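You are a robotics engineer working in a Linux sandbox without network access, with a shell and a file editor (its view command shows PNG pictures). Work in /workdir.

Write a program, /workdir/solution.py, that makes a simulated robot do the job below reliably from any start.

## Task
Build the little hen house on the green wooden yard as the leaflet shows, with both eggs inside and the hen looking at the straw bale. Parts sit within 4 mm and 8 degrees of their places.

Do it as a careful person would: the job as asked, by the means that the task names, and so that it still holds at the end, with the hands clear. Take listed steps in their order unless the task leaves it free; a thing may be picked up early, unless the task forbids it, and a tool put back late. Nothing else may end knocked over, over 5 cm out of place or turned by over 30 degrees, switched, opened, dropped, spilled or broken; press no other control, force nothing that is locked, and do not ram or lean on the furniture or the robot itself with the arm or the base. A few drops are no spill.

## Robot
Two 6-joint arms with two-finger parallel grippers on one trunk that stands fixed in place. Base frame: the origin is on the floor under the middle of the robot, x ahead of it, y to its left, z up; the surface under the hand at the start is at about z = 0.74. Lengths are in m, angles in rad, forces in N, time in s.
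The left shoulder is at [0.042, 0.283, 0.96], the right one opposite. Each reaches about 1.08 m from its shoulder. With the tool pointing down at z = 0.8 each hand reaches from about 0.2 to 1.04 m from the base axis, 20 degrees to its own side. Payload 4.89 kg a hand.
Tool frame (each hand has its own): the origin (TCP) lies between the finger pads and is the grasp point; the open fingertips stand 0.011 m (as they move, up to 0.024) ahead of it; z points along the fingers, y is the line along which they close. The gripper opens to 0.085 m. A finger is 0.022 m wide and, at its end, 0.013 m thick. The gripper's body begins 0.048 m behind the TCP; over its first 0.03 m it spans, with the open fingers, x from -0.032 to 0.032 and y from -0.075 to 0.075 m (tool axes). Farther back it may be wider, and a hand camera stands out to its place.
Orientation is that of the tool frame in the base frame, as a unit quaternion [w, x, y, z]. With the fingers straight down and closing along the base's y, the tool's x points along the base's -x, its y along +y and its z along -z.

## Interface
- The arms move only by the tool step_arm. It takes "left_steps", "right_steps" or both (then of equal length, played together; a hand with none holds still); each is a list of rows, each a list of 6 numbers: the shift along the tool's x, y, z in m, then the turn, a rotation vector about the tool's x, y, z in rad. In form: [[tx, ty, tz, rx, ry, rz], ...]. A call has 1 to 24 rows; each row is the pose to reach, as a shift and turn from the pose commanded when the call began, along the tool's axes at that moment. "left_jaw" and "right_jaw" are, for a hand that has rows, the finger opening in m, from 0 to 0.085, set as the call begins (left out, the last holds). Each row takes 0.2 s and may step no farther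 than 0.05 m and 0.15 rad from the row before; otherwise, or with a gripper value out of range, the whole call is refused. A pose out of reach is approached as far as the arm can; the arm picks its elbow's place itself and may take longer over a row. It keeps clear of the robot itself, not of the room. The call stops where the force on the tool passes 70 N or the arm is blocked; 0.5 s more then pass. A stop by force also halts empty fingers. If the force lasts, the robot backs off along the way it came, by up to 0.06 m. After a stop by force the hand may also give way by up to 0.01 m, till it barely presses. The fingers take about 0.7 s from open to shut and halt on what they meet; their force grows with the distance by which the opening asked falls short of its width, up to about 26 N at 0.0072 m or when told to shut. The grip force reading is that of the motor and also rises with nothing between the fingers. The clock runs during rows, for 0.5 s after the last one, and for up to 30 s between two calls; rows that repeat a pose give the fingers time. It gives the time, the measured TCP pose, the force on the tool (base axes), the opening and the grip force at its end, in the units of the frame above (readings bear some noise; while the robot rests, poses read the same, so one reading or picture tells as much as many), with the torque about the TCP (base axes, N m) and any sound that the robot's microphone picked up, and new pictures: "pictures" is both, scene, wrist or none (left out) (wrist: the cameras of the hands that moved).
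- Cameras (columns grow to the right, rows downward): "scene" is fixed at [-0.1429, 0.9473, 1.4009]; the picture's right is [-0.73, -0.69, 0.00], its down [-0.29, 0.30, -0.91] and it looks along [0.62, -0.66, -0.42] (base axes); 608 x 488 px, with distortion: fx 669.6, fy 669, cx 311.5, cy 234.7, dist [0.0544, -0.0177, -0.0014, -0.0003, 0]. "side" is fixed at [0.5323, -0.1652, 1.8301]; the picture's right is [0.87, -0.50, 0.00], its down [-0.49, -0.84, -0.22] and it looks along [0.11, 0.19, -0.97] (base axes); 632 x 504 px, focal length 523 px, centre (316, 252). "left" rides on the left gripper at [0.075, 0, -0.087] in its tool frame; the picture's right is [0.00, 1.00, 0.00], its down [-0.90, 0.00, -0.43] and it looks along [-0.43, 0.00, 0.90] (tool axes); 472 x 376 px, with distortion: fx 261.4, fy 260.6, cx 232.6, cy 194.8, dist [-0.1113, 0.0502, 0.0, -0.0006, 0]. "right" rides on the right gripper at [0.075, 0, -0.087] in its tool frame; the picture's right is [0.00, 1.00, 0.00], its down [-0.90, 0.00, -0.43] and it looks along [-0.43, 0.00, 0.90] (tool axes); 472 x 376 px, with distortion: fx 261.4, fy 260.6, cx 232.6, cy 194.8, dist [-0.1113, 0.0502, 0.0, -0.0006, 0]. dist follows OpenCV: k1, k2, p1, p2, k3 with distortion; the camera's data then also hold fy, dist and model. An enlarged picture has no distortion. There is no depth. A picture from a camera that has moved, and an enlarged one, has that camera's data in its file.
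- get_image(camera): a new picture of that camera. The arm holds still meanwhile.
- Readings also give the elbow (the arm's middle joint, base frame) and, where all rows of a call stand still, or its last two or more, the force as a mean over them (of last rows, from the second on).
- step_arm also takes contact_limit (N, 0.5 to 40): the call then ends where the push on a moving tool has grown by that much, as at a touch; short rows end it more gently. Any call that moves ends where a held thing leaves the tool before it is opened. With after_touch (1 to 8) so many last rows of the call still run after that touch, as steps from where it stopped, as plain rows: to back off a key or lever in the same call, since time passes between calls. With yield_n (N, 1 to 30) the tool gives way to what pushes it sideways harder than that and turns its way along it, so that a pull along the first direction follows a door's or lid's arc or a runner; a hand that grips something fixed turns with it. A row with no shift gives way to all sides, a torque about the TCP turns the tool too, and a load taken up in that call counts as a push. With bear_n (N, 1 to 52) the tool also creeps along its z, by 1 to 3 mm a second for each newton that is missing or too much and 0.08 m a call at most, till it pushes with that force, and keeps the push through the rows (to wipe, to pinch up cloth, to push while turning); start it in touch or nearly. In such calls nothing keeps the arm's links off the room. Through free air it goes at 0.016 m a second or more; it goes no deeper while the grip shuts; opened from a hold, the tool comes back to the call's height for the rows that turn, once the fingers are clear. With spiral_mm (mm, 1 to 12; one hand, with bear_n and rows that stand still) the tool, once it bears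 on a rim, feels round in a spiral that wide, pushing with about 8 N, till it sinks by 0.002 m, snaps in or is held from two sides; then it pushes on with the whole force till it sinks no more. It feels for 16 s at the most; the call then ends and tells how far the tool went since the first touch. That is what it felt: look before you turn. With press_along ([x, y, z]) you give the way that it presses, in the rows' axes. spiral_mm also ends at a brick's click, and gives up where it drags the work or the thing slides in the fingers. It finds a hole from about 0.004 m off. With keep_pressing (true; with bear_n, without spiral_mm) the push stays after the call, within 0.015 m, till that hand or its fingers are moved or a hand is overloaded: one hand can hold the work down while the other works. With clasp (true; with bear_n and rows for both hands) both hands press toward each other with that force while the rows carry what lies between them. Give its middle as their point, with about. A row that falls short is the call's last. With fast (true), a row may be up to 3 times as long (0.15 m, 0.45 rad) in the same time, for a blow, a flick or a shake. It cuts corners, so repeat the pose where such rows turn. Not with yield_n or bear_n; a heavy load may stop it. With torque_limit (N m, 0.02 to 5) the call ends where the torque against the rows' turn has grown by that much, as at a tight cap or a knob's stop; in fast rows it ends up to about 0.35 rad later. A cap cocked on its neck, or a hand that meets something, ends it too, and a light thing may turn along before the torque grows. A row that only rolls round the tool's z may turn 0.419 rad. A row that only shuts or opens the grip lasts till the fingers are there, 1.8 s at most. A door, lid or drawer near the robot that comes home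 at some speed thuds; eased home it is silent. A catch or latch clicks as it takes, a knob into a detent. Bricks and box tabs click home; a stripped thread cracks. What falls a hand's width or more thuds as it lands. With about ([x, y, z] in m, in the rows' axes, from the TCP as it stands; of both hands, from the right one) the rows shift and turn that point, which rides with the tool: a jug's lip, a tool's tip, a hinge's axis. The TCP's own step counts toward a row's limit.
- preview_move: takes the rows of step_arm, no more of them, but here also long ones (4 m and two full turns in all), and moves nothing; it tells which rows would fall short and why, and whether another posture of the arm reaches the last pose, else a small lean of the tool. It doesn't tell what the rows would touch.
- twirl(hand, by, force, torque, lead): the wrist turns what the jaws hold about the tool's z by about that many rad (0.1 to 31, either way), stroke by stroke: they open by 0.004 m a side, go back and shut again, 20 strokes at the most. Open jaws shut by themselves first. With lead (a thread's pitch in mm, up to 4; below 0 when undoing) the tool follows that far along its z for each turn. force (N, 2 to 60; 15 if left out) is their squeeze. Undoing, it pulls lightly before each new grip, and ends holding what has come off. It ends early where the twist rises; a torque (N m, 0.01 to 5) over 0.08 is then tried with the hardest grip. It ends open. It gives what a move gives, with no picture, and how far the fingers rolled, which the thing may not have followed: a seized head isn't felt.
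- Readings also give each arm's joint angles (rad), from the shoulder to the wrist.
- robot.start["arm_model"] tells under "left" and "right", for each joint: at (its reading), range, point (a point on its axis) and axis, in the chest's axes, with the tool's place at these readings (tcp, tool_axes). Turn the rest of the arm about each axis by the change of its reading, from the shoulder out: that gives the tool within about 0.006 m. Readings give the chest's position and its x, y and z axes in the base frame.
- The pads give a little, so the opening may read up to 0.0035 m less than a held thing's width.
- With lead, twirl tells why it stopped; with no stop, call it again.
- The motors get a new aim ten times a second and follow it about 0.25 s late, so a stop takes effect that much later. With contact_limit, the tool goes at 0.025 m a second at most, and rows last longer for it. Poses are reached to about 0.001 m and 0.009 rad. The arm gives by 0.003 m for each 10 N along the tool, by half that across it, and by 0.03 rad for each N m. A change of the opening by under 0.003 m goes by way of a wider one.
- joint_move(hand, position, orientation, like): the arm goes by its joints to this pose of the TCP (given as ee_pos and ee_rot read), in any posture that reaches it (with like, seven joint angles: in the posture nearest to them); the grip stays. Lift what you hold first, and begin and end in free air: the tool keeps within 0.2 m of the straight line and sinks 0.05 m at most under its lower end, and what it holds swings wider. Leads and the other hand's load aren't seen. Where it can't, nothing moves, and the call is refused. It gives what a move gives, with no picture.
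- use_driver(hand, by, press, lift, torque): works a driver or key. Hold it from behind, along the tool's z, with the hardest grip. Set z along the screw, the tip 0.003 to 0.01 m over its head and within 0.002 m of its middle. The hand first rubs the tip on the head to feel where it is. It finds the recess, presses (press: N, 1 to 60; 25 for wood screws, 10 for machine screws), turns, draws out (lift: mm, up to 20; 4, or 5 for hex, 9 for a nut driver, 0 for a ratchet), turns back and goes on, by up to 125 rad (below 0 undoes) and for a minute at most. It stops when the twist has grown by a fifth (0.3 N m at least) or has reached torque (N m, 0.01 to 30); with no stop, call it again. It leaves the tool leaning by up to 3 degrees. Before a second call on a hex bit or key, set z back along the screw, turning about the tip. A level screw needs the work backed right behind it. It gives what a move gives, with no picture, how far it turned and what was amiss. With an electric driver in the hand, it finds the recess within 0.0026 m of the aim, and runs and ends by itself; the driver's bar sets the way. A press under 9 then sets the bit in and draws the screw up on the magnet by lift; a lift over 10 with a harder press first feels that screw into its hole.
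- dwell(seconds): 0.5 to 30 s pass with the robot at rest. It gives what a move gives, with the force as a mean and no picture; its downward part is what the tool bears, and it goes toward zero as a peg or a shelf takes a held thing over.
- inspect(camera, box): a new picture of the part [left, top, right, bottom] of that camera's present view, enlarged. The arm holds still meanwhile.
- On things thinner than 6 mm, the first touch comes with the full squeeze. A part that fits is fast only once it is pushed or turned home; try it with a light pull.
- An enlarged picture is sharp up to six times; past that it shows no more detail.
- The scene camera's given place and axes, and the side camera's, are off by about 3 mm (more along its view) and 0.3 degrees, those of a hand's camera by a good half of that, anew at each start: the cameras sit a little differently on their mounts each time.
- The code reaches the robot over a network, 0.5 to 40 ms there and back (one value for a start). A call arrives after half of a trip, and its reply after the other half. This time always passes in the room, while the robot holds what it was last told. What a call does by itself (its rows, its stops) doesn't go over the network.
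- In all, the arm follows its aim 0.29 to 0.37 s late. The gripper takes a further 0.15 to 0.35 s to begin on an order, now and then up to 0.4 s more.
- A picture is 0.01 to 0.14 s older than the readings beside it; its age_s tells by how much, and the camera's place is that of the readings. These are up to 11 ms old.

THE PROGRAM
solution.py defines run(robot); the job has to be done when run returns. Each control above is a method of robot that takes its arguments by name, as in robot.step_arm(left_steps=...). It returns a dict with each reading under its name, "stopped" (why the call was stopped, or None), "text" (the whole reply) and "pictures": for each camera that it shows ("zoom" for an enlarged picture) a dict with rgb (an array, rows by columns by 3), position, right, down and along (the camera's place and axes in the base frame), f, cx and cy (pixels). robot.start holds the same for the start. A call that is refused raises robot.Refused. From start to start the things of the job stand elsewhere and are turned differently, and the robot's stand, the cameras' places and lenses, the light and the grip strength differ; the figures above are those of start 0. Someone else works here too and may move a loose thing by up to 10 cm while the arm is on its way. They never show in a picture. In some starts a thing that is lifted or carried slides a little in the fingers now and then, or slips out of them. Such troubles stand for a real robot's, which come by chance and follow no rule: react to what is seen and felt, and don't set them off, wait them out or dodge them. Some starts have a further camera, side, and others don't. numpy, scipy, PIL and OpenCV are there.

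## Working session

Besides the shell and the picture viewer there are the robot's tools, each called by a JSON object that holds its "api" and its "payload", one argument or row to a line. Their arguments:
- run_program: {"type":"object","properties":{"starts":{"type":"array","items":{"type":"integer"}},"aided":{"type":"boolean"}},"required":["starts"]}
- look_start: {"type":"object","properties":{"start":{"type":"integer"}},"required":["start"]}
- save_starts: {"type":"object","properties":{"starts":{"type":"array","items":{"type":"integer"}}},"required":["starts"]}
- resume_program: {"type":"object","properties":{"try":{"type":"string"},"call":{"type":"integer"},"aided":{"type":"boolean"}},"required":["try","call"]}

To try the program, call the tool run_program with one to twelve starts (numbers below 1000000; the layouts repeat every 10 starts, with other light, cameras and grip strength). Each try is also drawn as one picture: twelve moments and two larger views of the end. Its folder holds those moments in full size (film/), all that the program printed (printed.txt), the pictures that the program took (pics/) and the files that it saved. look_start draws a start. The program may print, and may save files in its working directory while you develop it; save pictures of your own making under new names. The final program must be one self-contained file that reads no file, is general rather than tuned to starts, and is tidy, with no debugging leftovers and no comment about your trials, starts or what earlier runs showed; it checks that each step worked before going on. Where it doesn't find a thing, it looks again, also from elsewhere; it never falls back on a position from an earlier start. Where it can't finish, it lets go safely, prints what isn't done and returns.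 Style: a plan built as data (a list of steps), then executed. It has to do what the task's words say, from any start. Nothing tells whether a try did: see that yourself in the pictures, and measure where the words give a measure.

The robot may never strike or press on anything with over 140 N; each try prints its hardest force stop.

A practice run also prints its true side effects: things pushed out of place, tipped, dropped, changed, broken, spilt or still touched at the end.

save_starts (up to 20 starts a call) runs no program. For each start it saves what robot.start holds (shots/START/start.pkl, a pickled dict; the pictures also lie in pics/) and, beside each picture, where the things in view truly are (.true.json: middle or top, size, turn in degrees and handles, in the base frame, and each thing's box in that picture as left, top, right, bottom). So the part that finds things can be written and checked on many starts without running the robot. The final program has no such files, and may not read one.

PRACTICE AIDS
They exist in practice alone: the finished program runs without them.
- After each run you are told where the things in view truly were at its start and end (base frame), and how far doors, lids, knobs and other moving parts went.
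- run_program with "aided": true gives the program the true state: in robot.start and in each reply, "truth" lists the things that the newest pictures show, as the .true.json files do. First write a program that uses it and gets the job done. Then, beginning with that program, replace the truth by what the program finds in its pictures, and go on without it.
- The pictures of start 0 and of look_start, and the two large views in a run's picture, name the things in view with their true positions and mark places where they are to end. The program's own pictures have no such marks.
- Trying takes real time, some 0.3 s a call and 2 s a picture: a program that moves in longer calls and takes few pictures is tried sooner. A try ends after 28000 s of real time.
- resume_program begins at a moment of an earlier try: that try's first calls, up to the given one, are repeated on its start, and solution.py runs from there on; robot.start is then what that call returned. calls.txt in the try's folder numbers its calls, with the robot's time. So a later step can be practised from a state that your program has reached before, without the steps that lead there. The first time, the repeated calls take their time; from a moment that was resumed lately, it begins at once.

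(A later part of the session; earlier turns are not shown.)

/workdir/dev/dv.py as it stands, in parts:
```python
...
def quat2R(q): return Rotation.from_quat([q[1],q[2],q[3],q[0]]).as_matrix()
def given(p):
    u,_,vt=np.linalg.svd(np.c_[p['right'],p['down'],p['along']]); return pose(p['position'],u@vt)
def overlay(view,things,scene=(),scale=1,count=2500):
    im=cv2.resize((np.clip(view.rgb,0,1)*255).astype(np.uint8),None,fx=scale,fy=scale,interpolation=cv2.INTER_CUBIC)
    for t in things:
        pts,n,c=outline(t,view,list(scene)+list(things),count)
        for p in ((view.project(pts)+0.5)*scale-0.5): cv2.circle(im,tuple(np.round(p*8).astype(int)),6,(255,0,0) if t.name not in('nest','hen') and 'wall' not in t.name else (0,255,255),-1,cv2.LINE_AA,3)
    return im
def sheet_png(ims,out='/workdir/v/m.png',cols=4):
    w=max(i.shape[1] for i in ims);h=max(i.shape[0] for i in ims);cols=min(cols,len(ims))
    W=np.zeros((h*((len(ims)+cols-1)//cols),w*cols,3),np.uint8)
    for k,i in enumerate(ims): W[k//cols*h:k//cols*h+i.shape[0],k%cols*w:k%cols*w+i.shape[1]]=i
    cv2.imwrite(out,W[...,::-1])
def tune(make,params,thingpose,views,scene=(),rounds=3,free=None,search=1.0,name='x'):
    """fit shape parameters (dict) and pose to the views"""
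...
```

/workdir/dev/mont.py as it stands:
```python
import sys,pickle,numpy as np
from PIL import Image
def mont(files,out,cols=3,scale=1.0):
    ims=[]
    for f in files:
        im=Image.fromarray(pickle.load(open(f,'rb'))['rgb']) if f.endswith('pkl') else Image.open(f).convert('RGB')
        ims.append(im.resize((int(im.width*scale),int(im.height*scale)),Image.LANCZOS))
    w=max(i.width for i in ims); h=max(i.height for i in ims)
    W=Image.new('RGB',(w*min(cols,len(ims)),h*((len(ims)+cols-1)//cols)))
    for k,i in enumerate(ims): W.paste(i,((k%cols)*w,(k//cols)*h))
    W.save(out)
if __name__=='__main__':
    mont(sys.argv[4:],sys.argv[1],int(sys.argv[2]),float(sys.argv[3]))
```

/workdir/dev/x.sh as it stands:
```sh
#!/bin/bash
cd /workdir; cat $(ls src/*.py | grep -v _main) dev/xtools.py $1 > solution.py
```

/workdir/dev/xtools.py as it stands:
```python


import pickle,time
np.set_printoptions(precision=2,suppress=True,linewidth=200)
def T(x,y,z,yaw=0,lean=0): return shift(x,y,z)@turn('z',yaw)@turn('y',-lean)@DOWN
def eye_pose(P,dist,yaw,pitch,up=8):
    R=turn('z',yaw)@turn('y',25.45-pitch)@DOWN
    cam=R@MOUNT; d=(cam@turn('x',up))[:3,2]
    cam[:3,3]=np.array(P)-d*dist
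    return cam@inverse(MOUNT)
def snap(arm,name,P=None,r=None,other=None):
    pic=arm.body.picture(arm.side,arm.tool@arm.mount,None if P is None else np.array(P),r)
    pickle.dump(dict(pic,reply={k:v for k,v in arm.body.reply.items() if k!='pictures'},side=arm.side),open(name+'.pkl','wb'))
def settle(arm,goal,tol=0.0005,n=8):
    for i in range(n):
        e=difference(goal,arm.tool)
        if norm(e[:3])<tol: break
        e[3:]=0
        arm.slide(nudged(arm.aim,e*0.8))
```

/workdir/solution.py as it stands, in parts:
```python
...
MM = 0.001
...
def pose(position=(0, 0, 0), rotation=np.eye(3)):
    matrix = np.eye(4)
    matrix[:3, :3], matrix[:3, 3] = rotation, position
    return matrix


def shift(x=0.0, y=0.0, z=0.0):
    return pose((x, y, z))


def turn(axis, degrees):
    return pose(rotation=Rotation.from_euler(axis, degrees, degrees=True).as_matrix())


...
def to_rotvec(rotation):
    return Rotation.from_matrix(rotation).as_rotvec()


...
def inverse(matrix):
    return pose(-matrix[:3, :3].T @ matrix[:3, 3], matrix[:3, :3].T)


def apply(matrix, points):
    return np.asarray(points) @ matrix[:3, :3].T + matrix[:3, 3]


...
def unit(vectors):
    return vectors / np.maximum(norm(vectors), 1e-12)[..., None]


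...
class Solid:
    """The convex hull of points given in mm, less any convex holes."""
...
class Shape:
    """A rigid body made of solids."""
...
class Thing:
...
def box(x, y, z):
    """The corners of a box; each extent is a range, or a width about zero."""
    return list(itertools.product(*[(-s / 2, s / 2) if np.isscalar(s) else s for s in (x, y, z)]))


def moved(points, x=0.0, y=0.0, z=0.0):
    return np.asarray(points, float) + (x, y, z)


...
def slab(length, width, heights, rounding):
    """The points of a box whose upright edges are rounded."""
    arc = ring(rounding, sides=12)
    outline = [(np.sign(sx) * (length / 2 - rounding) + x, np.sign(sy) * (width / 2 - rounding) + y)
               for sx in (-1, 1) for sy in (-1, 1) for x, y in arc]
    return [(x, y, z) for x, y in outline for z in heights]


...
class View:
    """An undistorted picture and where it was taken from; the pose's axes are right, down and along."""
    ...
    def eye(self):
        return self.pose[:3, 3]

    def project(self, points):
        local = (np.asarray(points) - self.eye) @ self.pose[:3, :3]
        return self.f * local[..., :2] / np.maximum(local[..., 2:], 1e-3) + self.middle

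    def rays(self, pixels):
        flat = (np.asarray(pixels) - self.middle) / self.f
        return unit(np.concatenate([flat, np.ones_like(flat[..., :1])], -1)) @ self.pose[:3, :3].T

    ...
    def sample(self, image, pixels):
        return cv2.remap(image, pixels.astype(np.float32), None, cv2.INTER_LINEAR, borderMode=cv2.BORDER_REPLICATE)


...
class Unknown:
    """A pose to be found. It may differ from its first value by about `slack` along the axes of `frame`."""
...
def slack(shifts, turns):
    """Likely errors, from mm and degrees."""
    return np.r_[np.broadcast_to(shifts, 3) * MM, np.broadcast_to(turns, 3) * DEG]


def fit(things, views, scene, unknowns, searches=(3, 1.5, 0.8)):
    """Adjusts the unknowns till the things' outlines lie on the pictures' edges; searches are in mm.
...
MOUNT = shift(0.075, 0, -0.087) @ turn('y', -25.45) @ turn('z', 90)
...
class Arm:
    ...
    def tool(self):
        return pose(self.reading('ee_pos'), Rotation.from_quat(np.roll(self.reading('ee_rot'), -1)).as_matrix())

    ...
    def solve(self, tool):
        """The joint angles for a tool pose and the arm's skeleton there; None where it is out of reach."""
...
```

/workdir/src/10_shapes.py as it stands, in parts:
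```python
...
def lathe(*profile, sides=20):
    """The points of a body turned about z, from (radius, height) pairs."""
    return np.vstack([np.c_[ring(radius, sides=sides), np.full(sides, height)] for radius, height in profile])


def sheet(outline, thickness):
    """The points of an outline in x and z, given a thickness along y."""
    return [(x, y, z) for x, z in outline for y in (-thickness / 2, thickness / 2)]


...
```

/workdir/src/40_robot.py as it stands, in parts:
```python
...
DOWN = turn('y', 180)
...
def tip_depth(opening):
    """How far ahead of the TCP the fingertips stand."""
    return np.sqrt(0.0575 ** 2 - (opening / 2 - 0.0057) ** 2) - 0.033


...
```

```bash
cd /workdir; cd runs/009_start0; python3 ../../dev/mont.py ../../v/m.png 5 0.8 post_own.pkl post_0.pkl post_3.pkl post_f0.pkl post_f3.pkl gable_own.pkl gable_0.pkl gable_1.pkl door_own.pkl door_0.pkl window_own.pkl window_0.pkl hen_own.pkl hen_0.pkl hen_3.pkl egg_0.pkl roof_own.pkl roof_0.pkl roof_1.pkl roof_2.pkl roof_4.pkl frame_own.pkl frame_0.pkl frame_2.pkl rs0_0.pkl
```

```text
(no output)
```

View /workdir/v/m.png

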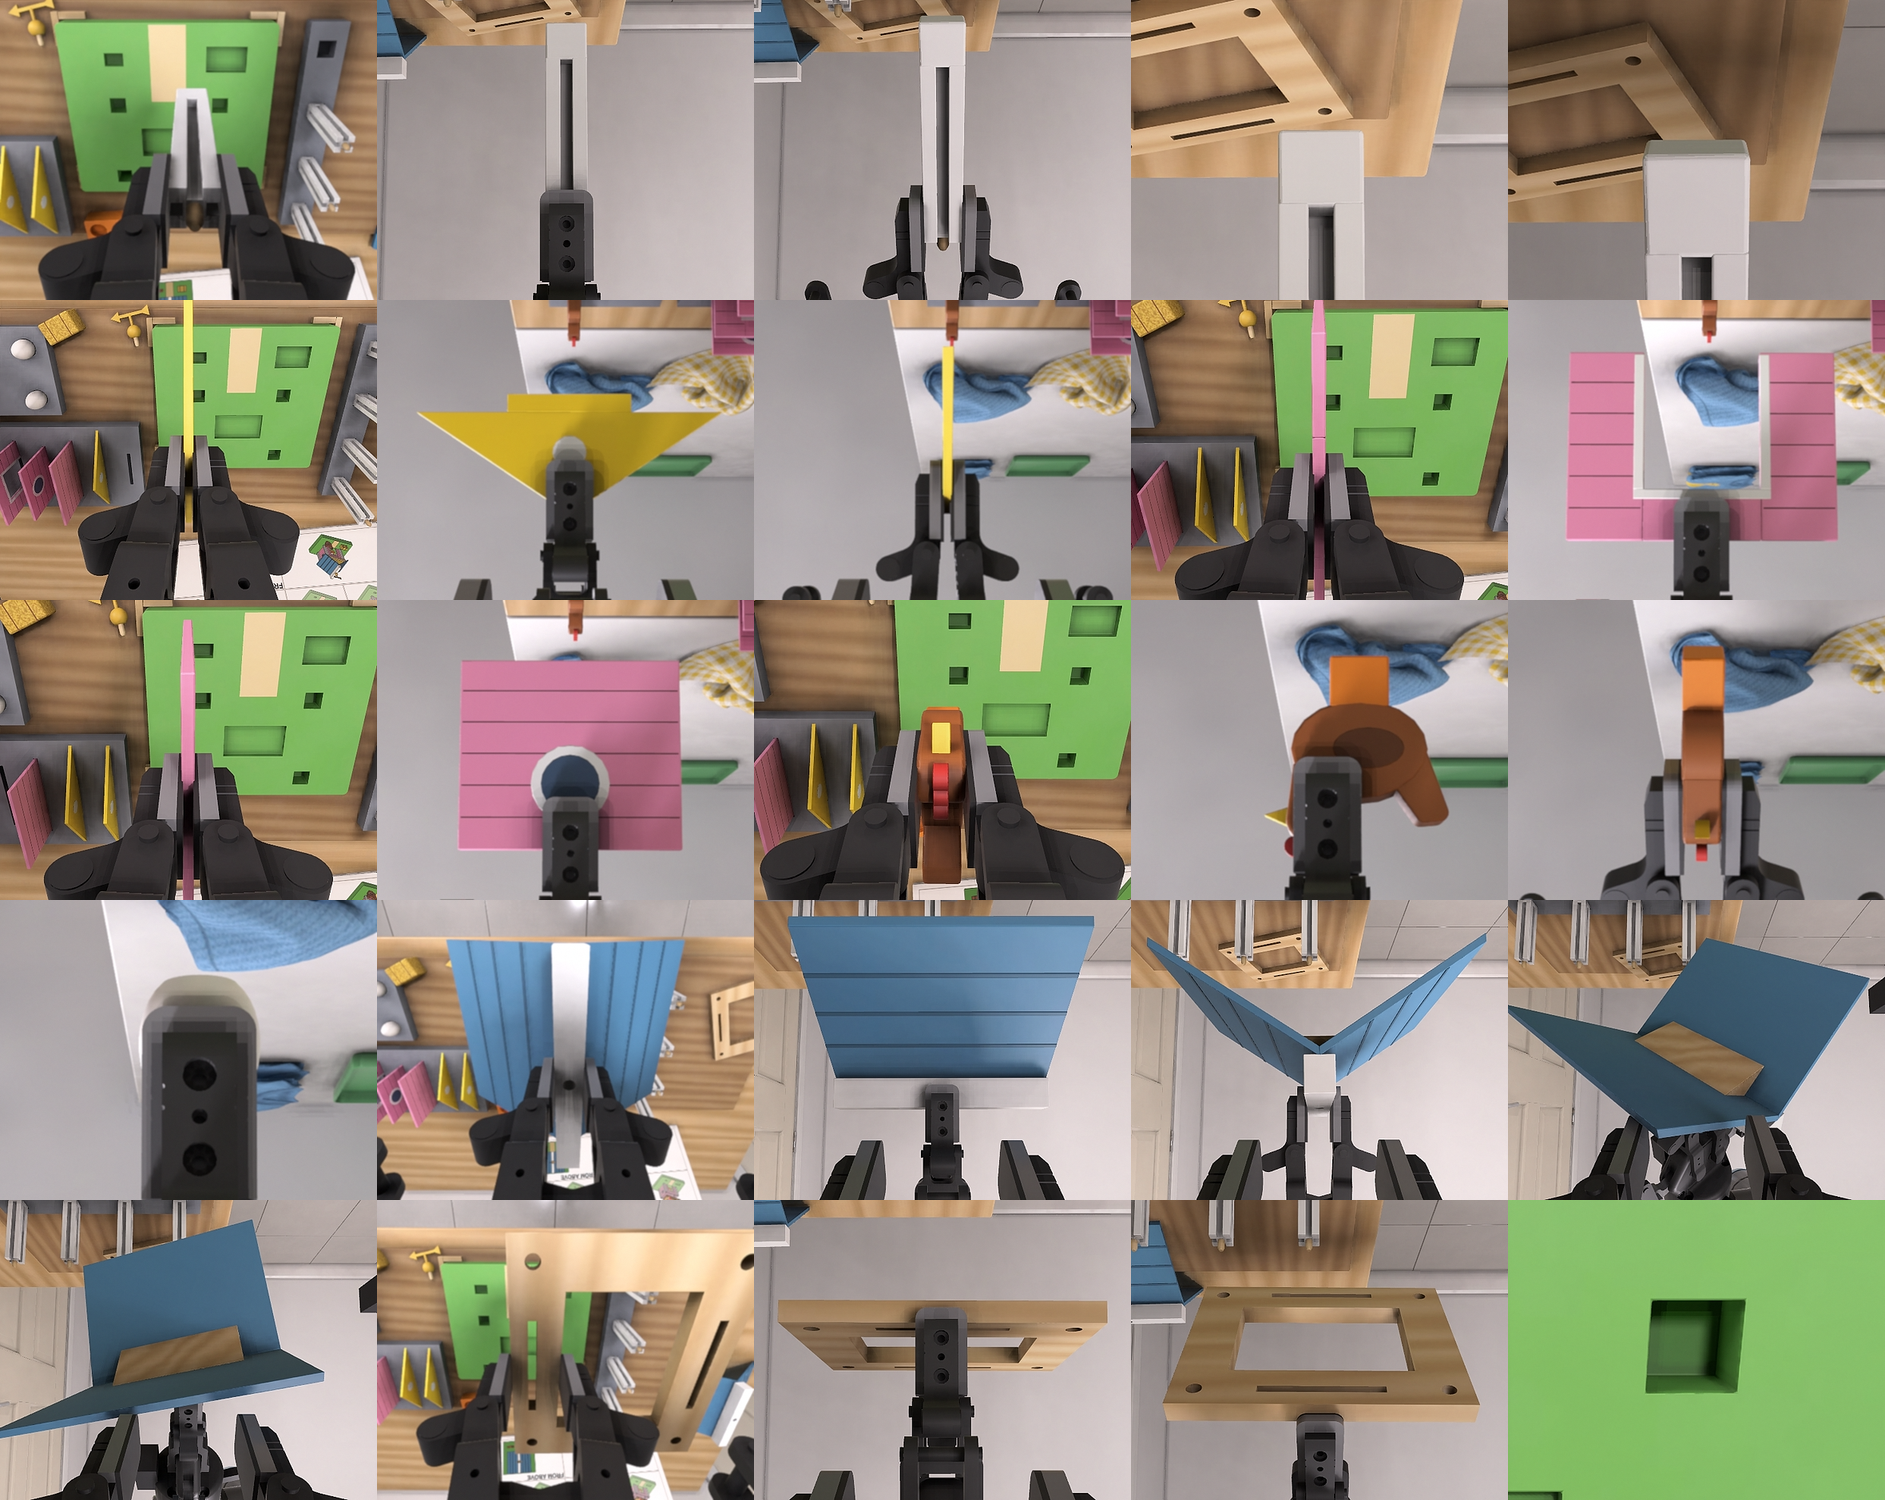

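```bash
cd /workdir
cat >> dev/dv.py <<'EOF'
import inspect
def defaults(f): return {k:v.default for k,v in inspect.signature(f).parameters.items()}
MOUNTS={'left':MOUNT.copy(),'right':MOUNT.copy()}
def tool_of(p,h): return pose(p['reply'][h+'_ee_pos'],quat2R(p['reply'][h+'_ee_rot']))
def load(f,h=None):
    p=pickle.load(open(f if f.endswith('pkl') else f+'.pkl','rb')); h=h or p['side']
    if h+'_ee_pos' in p['reply']: tool=pose(p['reply'][h+'_ee_pos'],given(p)[:3,:3]@MOUNT[:3,:3].T)
    else: tool=given(p)@inverse(shift(0,0,-0.0015*(h=='right'))@MOUNT)
    v=View(p,tool@MOUNTS[h],h); v.p=p; v.tool=tool; return v
def rectify(v,frame,xr,zr,s=0.1,grid=10):
    X,Z=np.meshgrid(np.arange(*xr,s),np.arange(zr[1],zr[0],-s))
    px=v.project(apply(frame,np.dstack([X,0*X,Z])*MM))
    im=(np.clip(v.sample(v.rgb,px),0,1)*255).astype(np.uint8)
    for x in range(int(np.ceil(xr[0]/grid))*grid,xr[1],grid):
        u=int((x-xr[0])/s); im[::3,u]=(0,255,255); cv2.putText(im,str(x),(u+2,10),0,.4,(0,0,255))
    for z in range(int(np.ceil((zr[0]+1)/grid))*grid,zr[1],grid):
        u=int((zr[1]-z)/s); im[u,::3]=(0,255,255); cv2.putText(im,str(z),(0,u-2),0,.4,(0,0,255))
    return im
EOF
cat > dev/cal2.py <<'EOF'
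exec(open('/workdir/dev/dv.py').read())
D='/workdir/runs/009_start0/'
def yard(x0=-145,x1=75,w=240,px=50,py=60,s=18.6,nx=0,nl=39,nw=68.8,hx=-105,hy=-60,hl=14.6,hw=20.6,bx=-105,by=65,bl=29,bw=45,p0=-144,p1=-55,pw=40,sd=16,nd=5,bd=7,th=26):
    holes=[Solid(moved(box(s,s,(-sd,0)),a*px,b*py)) for a in(-1,1) for b in(-1,1)]
    holes+=[Solid(moved(box(nl,nw,(-nd,0)),nx)),Solid(moved(box(hl,hw,(-sd,0)),hx,hy)),Solid(moved(box(bl,bw,(-bd,0)),bx,by))]
    return Shape(Solid(moved(slab(x1-x0,w,(-th,0),6),(x0+x1)/2),'green',holes),Solid(box((p0,p1),pw,(0,0.1)),'sand'))
views=[load(D+f'{h}y{k}') for h in 'rl' for k in range(5)]
zs=[load(D+f'rs{k}_{j}') for k in range(4) for j in range(4)]
t=Thing('yard',yard(),shift(0.725,0.025,0.774))
U=[Unknown(t.pose.copy(),slack((20,20,5),(.01,.01,2)),[t])]+[Unknown(None,slack(2,.3),views=[v for v in views+zs if v.camera==h]) for h in('right','left')]
print(fit([t],views+zs,[],U,(4,2,1,.5)),t.pose[:3,3]*1000)
par=defaults(yard)
for it in range(2):
    t=tune(yard,par,t.pose,views+zs,search=.7,name='yard'); U[0].things=[t]
    print(fit([t],views+zs,[],U,(.5,)),t.pose[:3,3]*1000,[u.twist*1000 for u in U[1:]])
tune(yard,par,t.pose,zs,search=.4,name='yard')
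for v in views: MOUNTS[v.camera]=inverse(v.tool)@v.pose
pickle.dump(MOUNTS,open('/workdir/dev/mounts0.pkl','wb'))
v=load(D+'hen_0'); g=tool_of(v.p,'right')
a=rectify(v,g@turn('x',180)@shift(0,-0.007,0),(-55,20),(-60,20),0.12,5)
D4='/workdir/runs/004_start0/'
vs=[load(D4+'vane0','right'),load(D4+'vane1','right')]
def tri(vs,pxs):
    A=np.zeros((3,3));b=np.zeros(3)
    for v,p in zip(vs,pxs):
        d=v.rays(np.array(p,float));M=np.eye(3)-np.outer(d,d);A+=M;b+=M@v.eye
    return np.linalg.solve(A,b)
P={k:tri(vs,p) for k,p in dict(ball=[(243,210),(245,207)],tip=[(69,122),(65,123)],t1=[(349,19),(362,22)],t2=[(368,92),(378,99)],peg=[(266,320),(268,300)]).items()}
print({k:p*1000 for k,p in P.items()})
z=unit(P['ball']-P['peg']); x=unit(P['tip']-(P['t1']+P['t2'])/2); z=unit(z-x*(z@x)); F=pose(P['ball'],np.c_[x,np.cross(z,x),z]); print(F, to_rotvec(F[:3,:3]))
pickle.dump(F,open('/workdir/dev/vane0.pkl','wb'))
sheet_png([a,rectify(vs[0],F,(-32,32),(-28,36),0.1,5)])
EOF
python3 dev/cal2.py
```

```text
{'yard': 0.8154315350178437} [724.9   25.27 773.51]
yard {'x0': -144.95, 'x1': 75.02, 'w': 240.09, 'px': 49.97, 'py': 60.01, 's': 18.57, 'nx': -0.02, 'nl': 39.07, 'nw': 69.0, 'hx': -105.04, 'hy': -59.99, 'hl': 14.94, 'hw': 20.86, 'bx': -105.01, 'by': 64.98, 'bl': 29.18, 'bw': 45.23, 'p0': -143.27, 'p1': -54.96, 'pw': 40.22, 'sd': 17.13, 'nd': 5.5, 'bd': 7.81, 'th': 25.68} [724.9   25.27 773.51] [ 0.   -0.    0.13] w 0.75
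{'yard': 0.8314742239083487} [724.9   25.22 773.69] [array([ 0.11,  0.52,  0.32, -1.05, -0.77,  1.38]), array([-2.  , -0.54, -1.14, -3.37, -0.64, -3.01])]
yard {'x0': -144.95, 'x1': 75.02, 'w': 240.09, 'px': 49.96, 'py': 60.01, 's': 18.58, 'nx': -0.03, 'nl': 39.07, 'nw': 68.98, 'hx': -105.04, 'hy': -59.99, 'hl': 14.94, 'hw': 20.86, 'bx': -105.01, 'by': 64.98, 'bl': 29.2, 'bw': 45.23, 'p0': -143.06, 'p1': -54.96, 'pw': 40.23, 'sd': 17.28, 'nd': 5.55, 'bd': 7.89, 'th': 23.23} [724.9   25.22 773.69] [ 0.   -0.    0.05] w 0.77
{'yard': 0.8326876333223854} [724.9   25.23 773.72] [array([ 0.16,  0.59,  0.31, -0.82, -0.97,  1.51]), array([-2.01, -0.49, -1.17, -3.25, -0.63, -2.83])]
yard {'x0': -144.94, 'x1': 75.02, 'w': 240.09, 'px': 49.94, 'py': 60.0, 's': 18.69, 'nx': -0.02, 'nl': 39.08, 'nw': 69.02, 'hx': -105.04, 'hy': -60.0, 'hl': 14.96, 'hw': 20.88, 'bx': -105.01, 'by': 64.98, 'bl': 29.22, 'bw': 45.24, 'p0': -143.06, 'p1': -54.96, 'pw': 40.26, 'sd': 17.41, 'nd': 5.6, 'bd': 7.92, 'th': 23.23} [724.9   25.23 773.72] [ 0.   -0.    0.04] w 0.75
{'ball': array([ 587.3 , -121.05,  758.27]), 'tip': array([ 572.21, -151.04,  753.48]), 't1': array([ 554.  , -102.53,  749.67]), 't2': array([567.04, -99.41, 753.22]), 'peg': array([ 605.25, -117.09,  764.03])}
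[[ 0.23 -0.3  -0.93  0.59]
 [-0.97 -0.03 -0.23 -0.12]
 [ 0.04  0.95 -0.3   0.76]
 [ 0.    0.    0.    1.  ]] [ 1.53 -1.25 -0.87]
```

View /workdir/v/m.png

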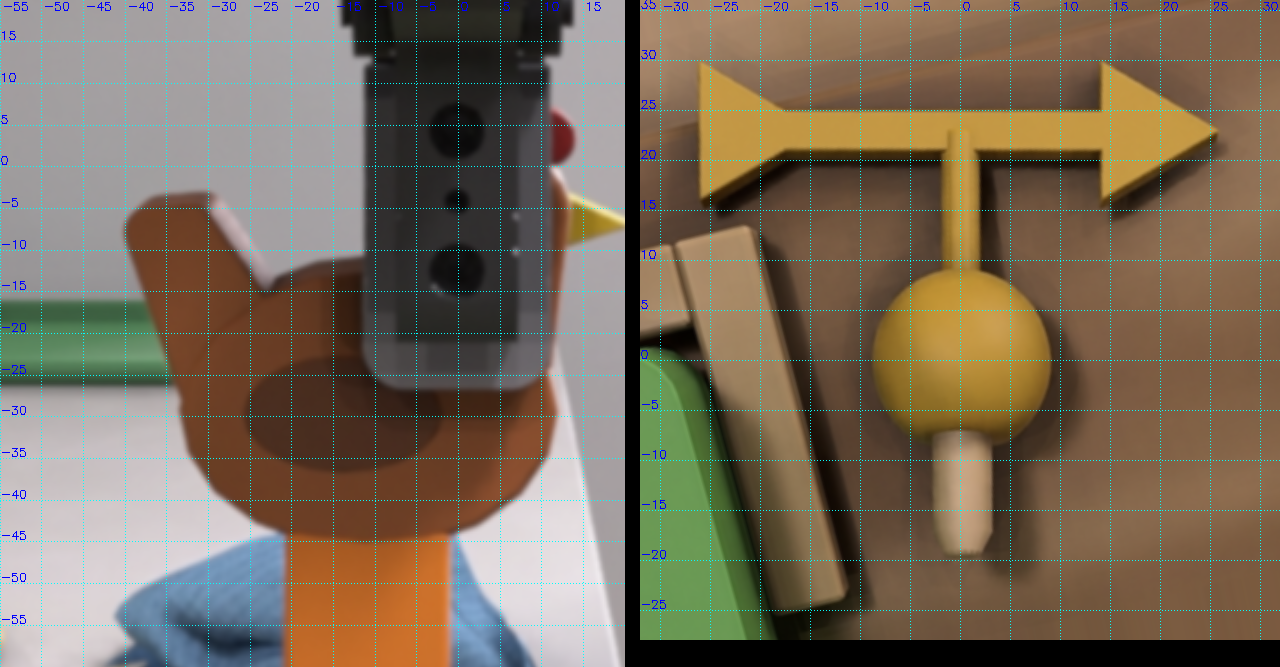

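```bash
cd /workdir; cat > dev/cal3.py <<'EOF'
exec(open('/workdir/dev/dv.py').read())
MOUNTS.update(pickle.load(open('/workdir/dev/mounts0.pkl','rb')))
D='/workdir/runs/009_start0/';D4='/workdir/runs/004_start0/'
def post(w=18,f=16,h=98,g=5.2,c=8,pr=3,ph=107,pc=104,pt=1.6):
    bars=[Solid(box(sorted((a*g/2,a*w/2)),sorted((b*g/2,b*w/2)),(f,h)),'white') for a in(-1,1) for b in(-1,1)]
    return Shape(Solid(box(w,w,(0,f)),'white'),Solid(box(c,c,(f,h)),'white'),*bars,Solid(lathe((pr,h),(pr,pc),(pt,ph),sides=12),'wood'))
def wall(l=90,h=79,t=4): return Shape(Solid(box(l,t,(0,h)),'pink'))
def door(l=110,h=79,t=4,dw=48,dh=57,fw=4): return Shape(Solid(box(l,t,(0,h)),'pink',[Solid(box(dw+2*fw,t,(0,dh+fw)))]),Solid(box(dw+2*fw,t,(0,dh+fw)),'white',[Solid(box(dw,t,(0,dh)))]))
def gable(l=148,h=50,t=4,tw=60,th=9): return Shape(Solid(sheet([(-l/2,0),(l/2,0),(0,h)],t),'yellow'),Solid(box(tw,t,(-th,0)),'yellow'))
def frame(l=124,w=144,t=10,il=68,iw=88,sx=50,sl=61,sw=5,r=3.6):
    holes=[Solid(box(il,iw,(0,t)))]+[Solid(moved(box(sw,sl,(0,t)),a*sx)) for a in(-1,1)]+[Solid(moved(lathe((r,0),(r,t),sides=12),a*50,b*60)) for a in(-1,1) for b in(-1,1)]
    return Shape(Solid(box(l,w,(0,t)),'wood',holes))
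def roof(l=140,half=86,drop=58,t=4,rl=144,rw=16,r0=3,r1=25,bl=92,bd=14,hr=3.5):
    s=drop/half; n=np.array([s,1])/np.hypot(s,1)
    pan=[Solid([(x,k*y,z) for x in(-l/2,l/2) for y,z in[(0,0),(half,-drop),(half+t*n[0],-drop+t*n[1]),(0,t/n[1])]],'blue') for k in(-1,1)]
    return Shape(*pan,Solid(box(rl,rw,(r0,r1)),'white',[Solid(lathe((hr,r1-13),(hr,r1),sides=12))]),Solid([(x,y,z) for x in(-bl/2,bl/2) for y,z in[(0,0),(bd/s,-bd),(-bd/s,-bd)]],'wood'))
ims=[]
def held(name,make,side,rel,n,search=(5,2.5,1.2),extra=()):
    vs=[load(D+f'{name}_{k}') for k in list(range(n))+list(extra)]+[load(D+name+'_own')]
    for v in vs: v.pose=inverse(tool_of(v.p,side) if v.camera!=side else v.tool)@v.pose
    w=vs[0].p['reply'][side+'_width']; tip=tip_depth(w)*1000
    g=Thing('g',Shape(*[Solid(box(24,sorted((k*w*500,k*(w*500+14))),(-20,tip+1)),'black') for k in(-1,1)],Solid(box(40,150,(-100,-15)),'black')),np.eye(4))
    t=Thing(name,make(),rel); fit([t],vs,[g],[Unknown(t.pose.copy(),slack(4,2),[t])],search)
    par=defaults(make)
    for s in (1.5,.8,.5): t=tune(make,par,t.pose,vs,[g],2,slack(2,2),s,name) if s==.5 else quiet(make,par,t.pose,vs,[g],2,slack(2,2),s,name)
    ims.extend(overlay(v,[t],[g]) for v in (vs[1] if name in('roof',) else vs[0],vs[-2]))
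import io,contextlib
def quiet(*a):
    with contextlib.redirect_stdout(io.StringIO()): return tune(*a)
held('post',post,'left',shift(z=0.1)@DOWN,4,extra=['f0','f1','f3'])
held('gable',gable,'right',shift(z=0.05)@DOWN,4)
held('door',door,'right',shift(z=0.087)@DOWN,4)
held('window',wall,'right',shift(z=0.083)@DOWN,2)
held('roof',roof,'left',shift(z=0.033)@DOWN,5)
held('frame',frame,'left',shift(0,.048,0.0255)@DOWN@turn('z',90),3)
sheet_png(ims)
EOF
python3 dev/cal3.py
```

```text
post {'w': 17.62, 'f': 17.02, 'h': 98.01, 'g': 4.96, 'c': 16.56, 'pr': 3.03, 'ph': 106.92, 'pc': 104.34, 'pt': 1.48} [  0.35   0.06 100.19] [   1.18 -179.92    0.09] w 0.55
gable {'l': 146.76, 'h': 49.58, 't': 3.99, 'tw': 59.45, 'th': 9.03} [ 0.17 -0.15 49.62] [   0.13 -179.95   -0.52] w 0.65
door {'l': 109.8, 'h': 79.11, 't': 4.08, 'dw': 48.0, 'dh': 57.92, 'fw': 4.08} [-0.18  0.04 87.07] [  -0.15 -179.8    -0.17] w 0.61
window {'l': 89.91, 'h': 78.31, 't': 3.98} [ 0.04  0.08 82.89] [  0.29 179.91   0.15] w 0.61
roof {'l': 140.36, 'half': 85.61, 'drop': 58.19, 't': 3.94, 'rl': 144.93, 'rw': 16.08, 'r0': 2.48, 'r1': 23.92, 'bl': 89.61, 'bd': 13.99, 'hr': 3.83} [-0.82 -0.3  33.31] [ -0.28 178.8    1.6 ] w 0.29
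frame {'l': 123.58, 'w': 143.88, 't': 9.9, 'il': 68.0, 'iw': 87.93, 'sx': 49.98, 'sl': 61.26, 'sw': 4.41, 'r': 3.68} [ 0.69 47.94 30.07] [-126.65 -126.59   -0.61] w 0.71
```

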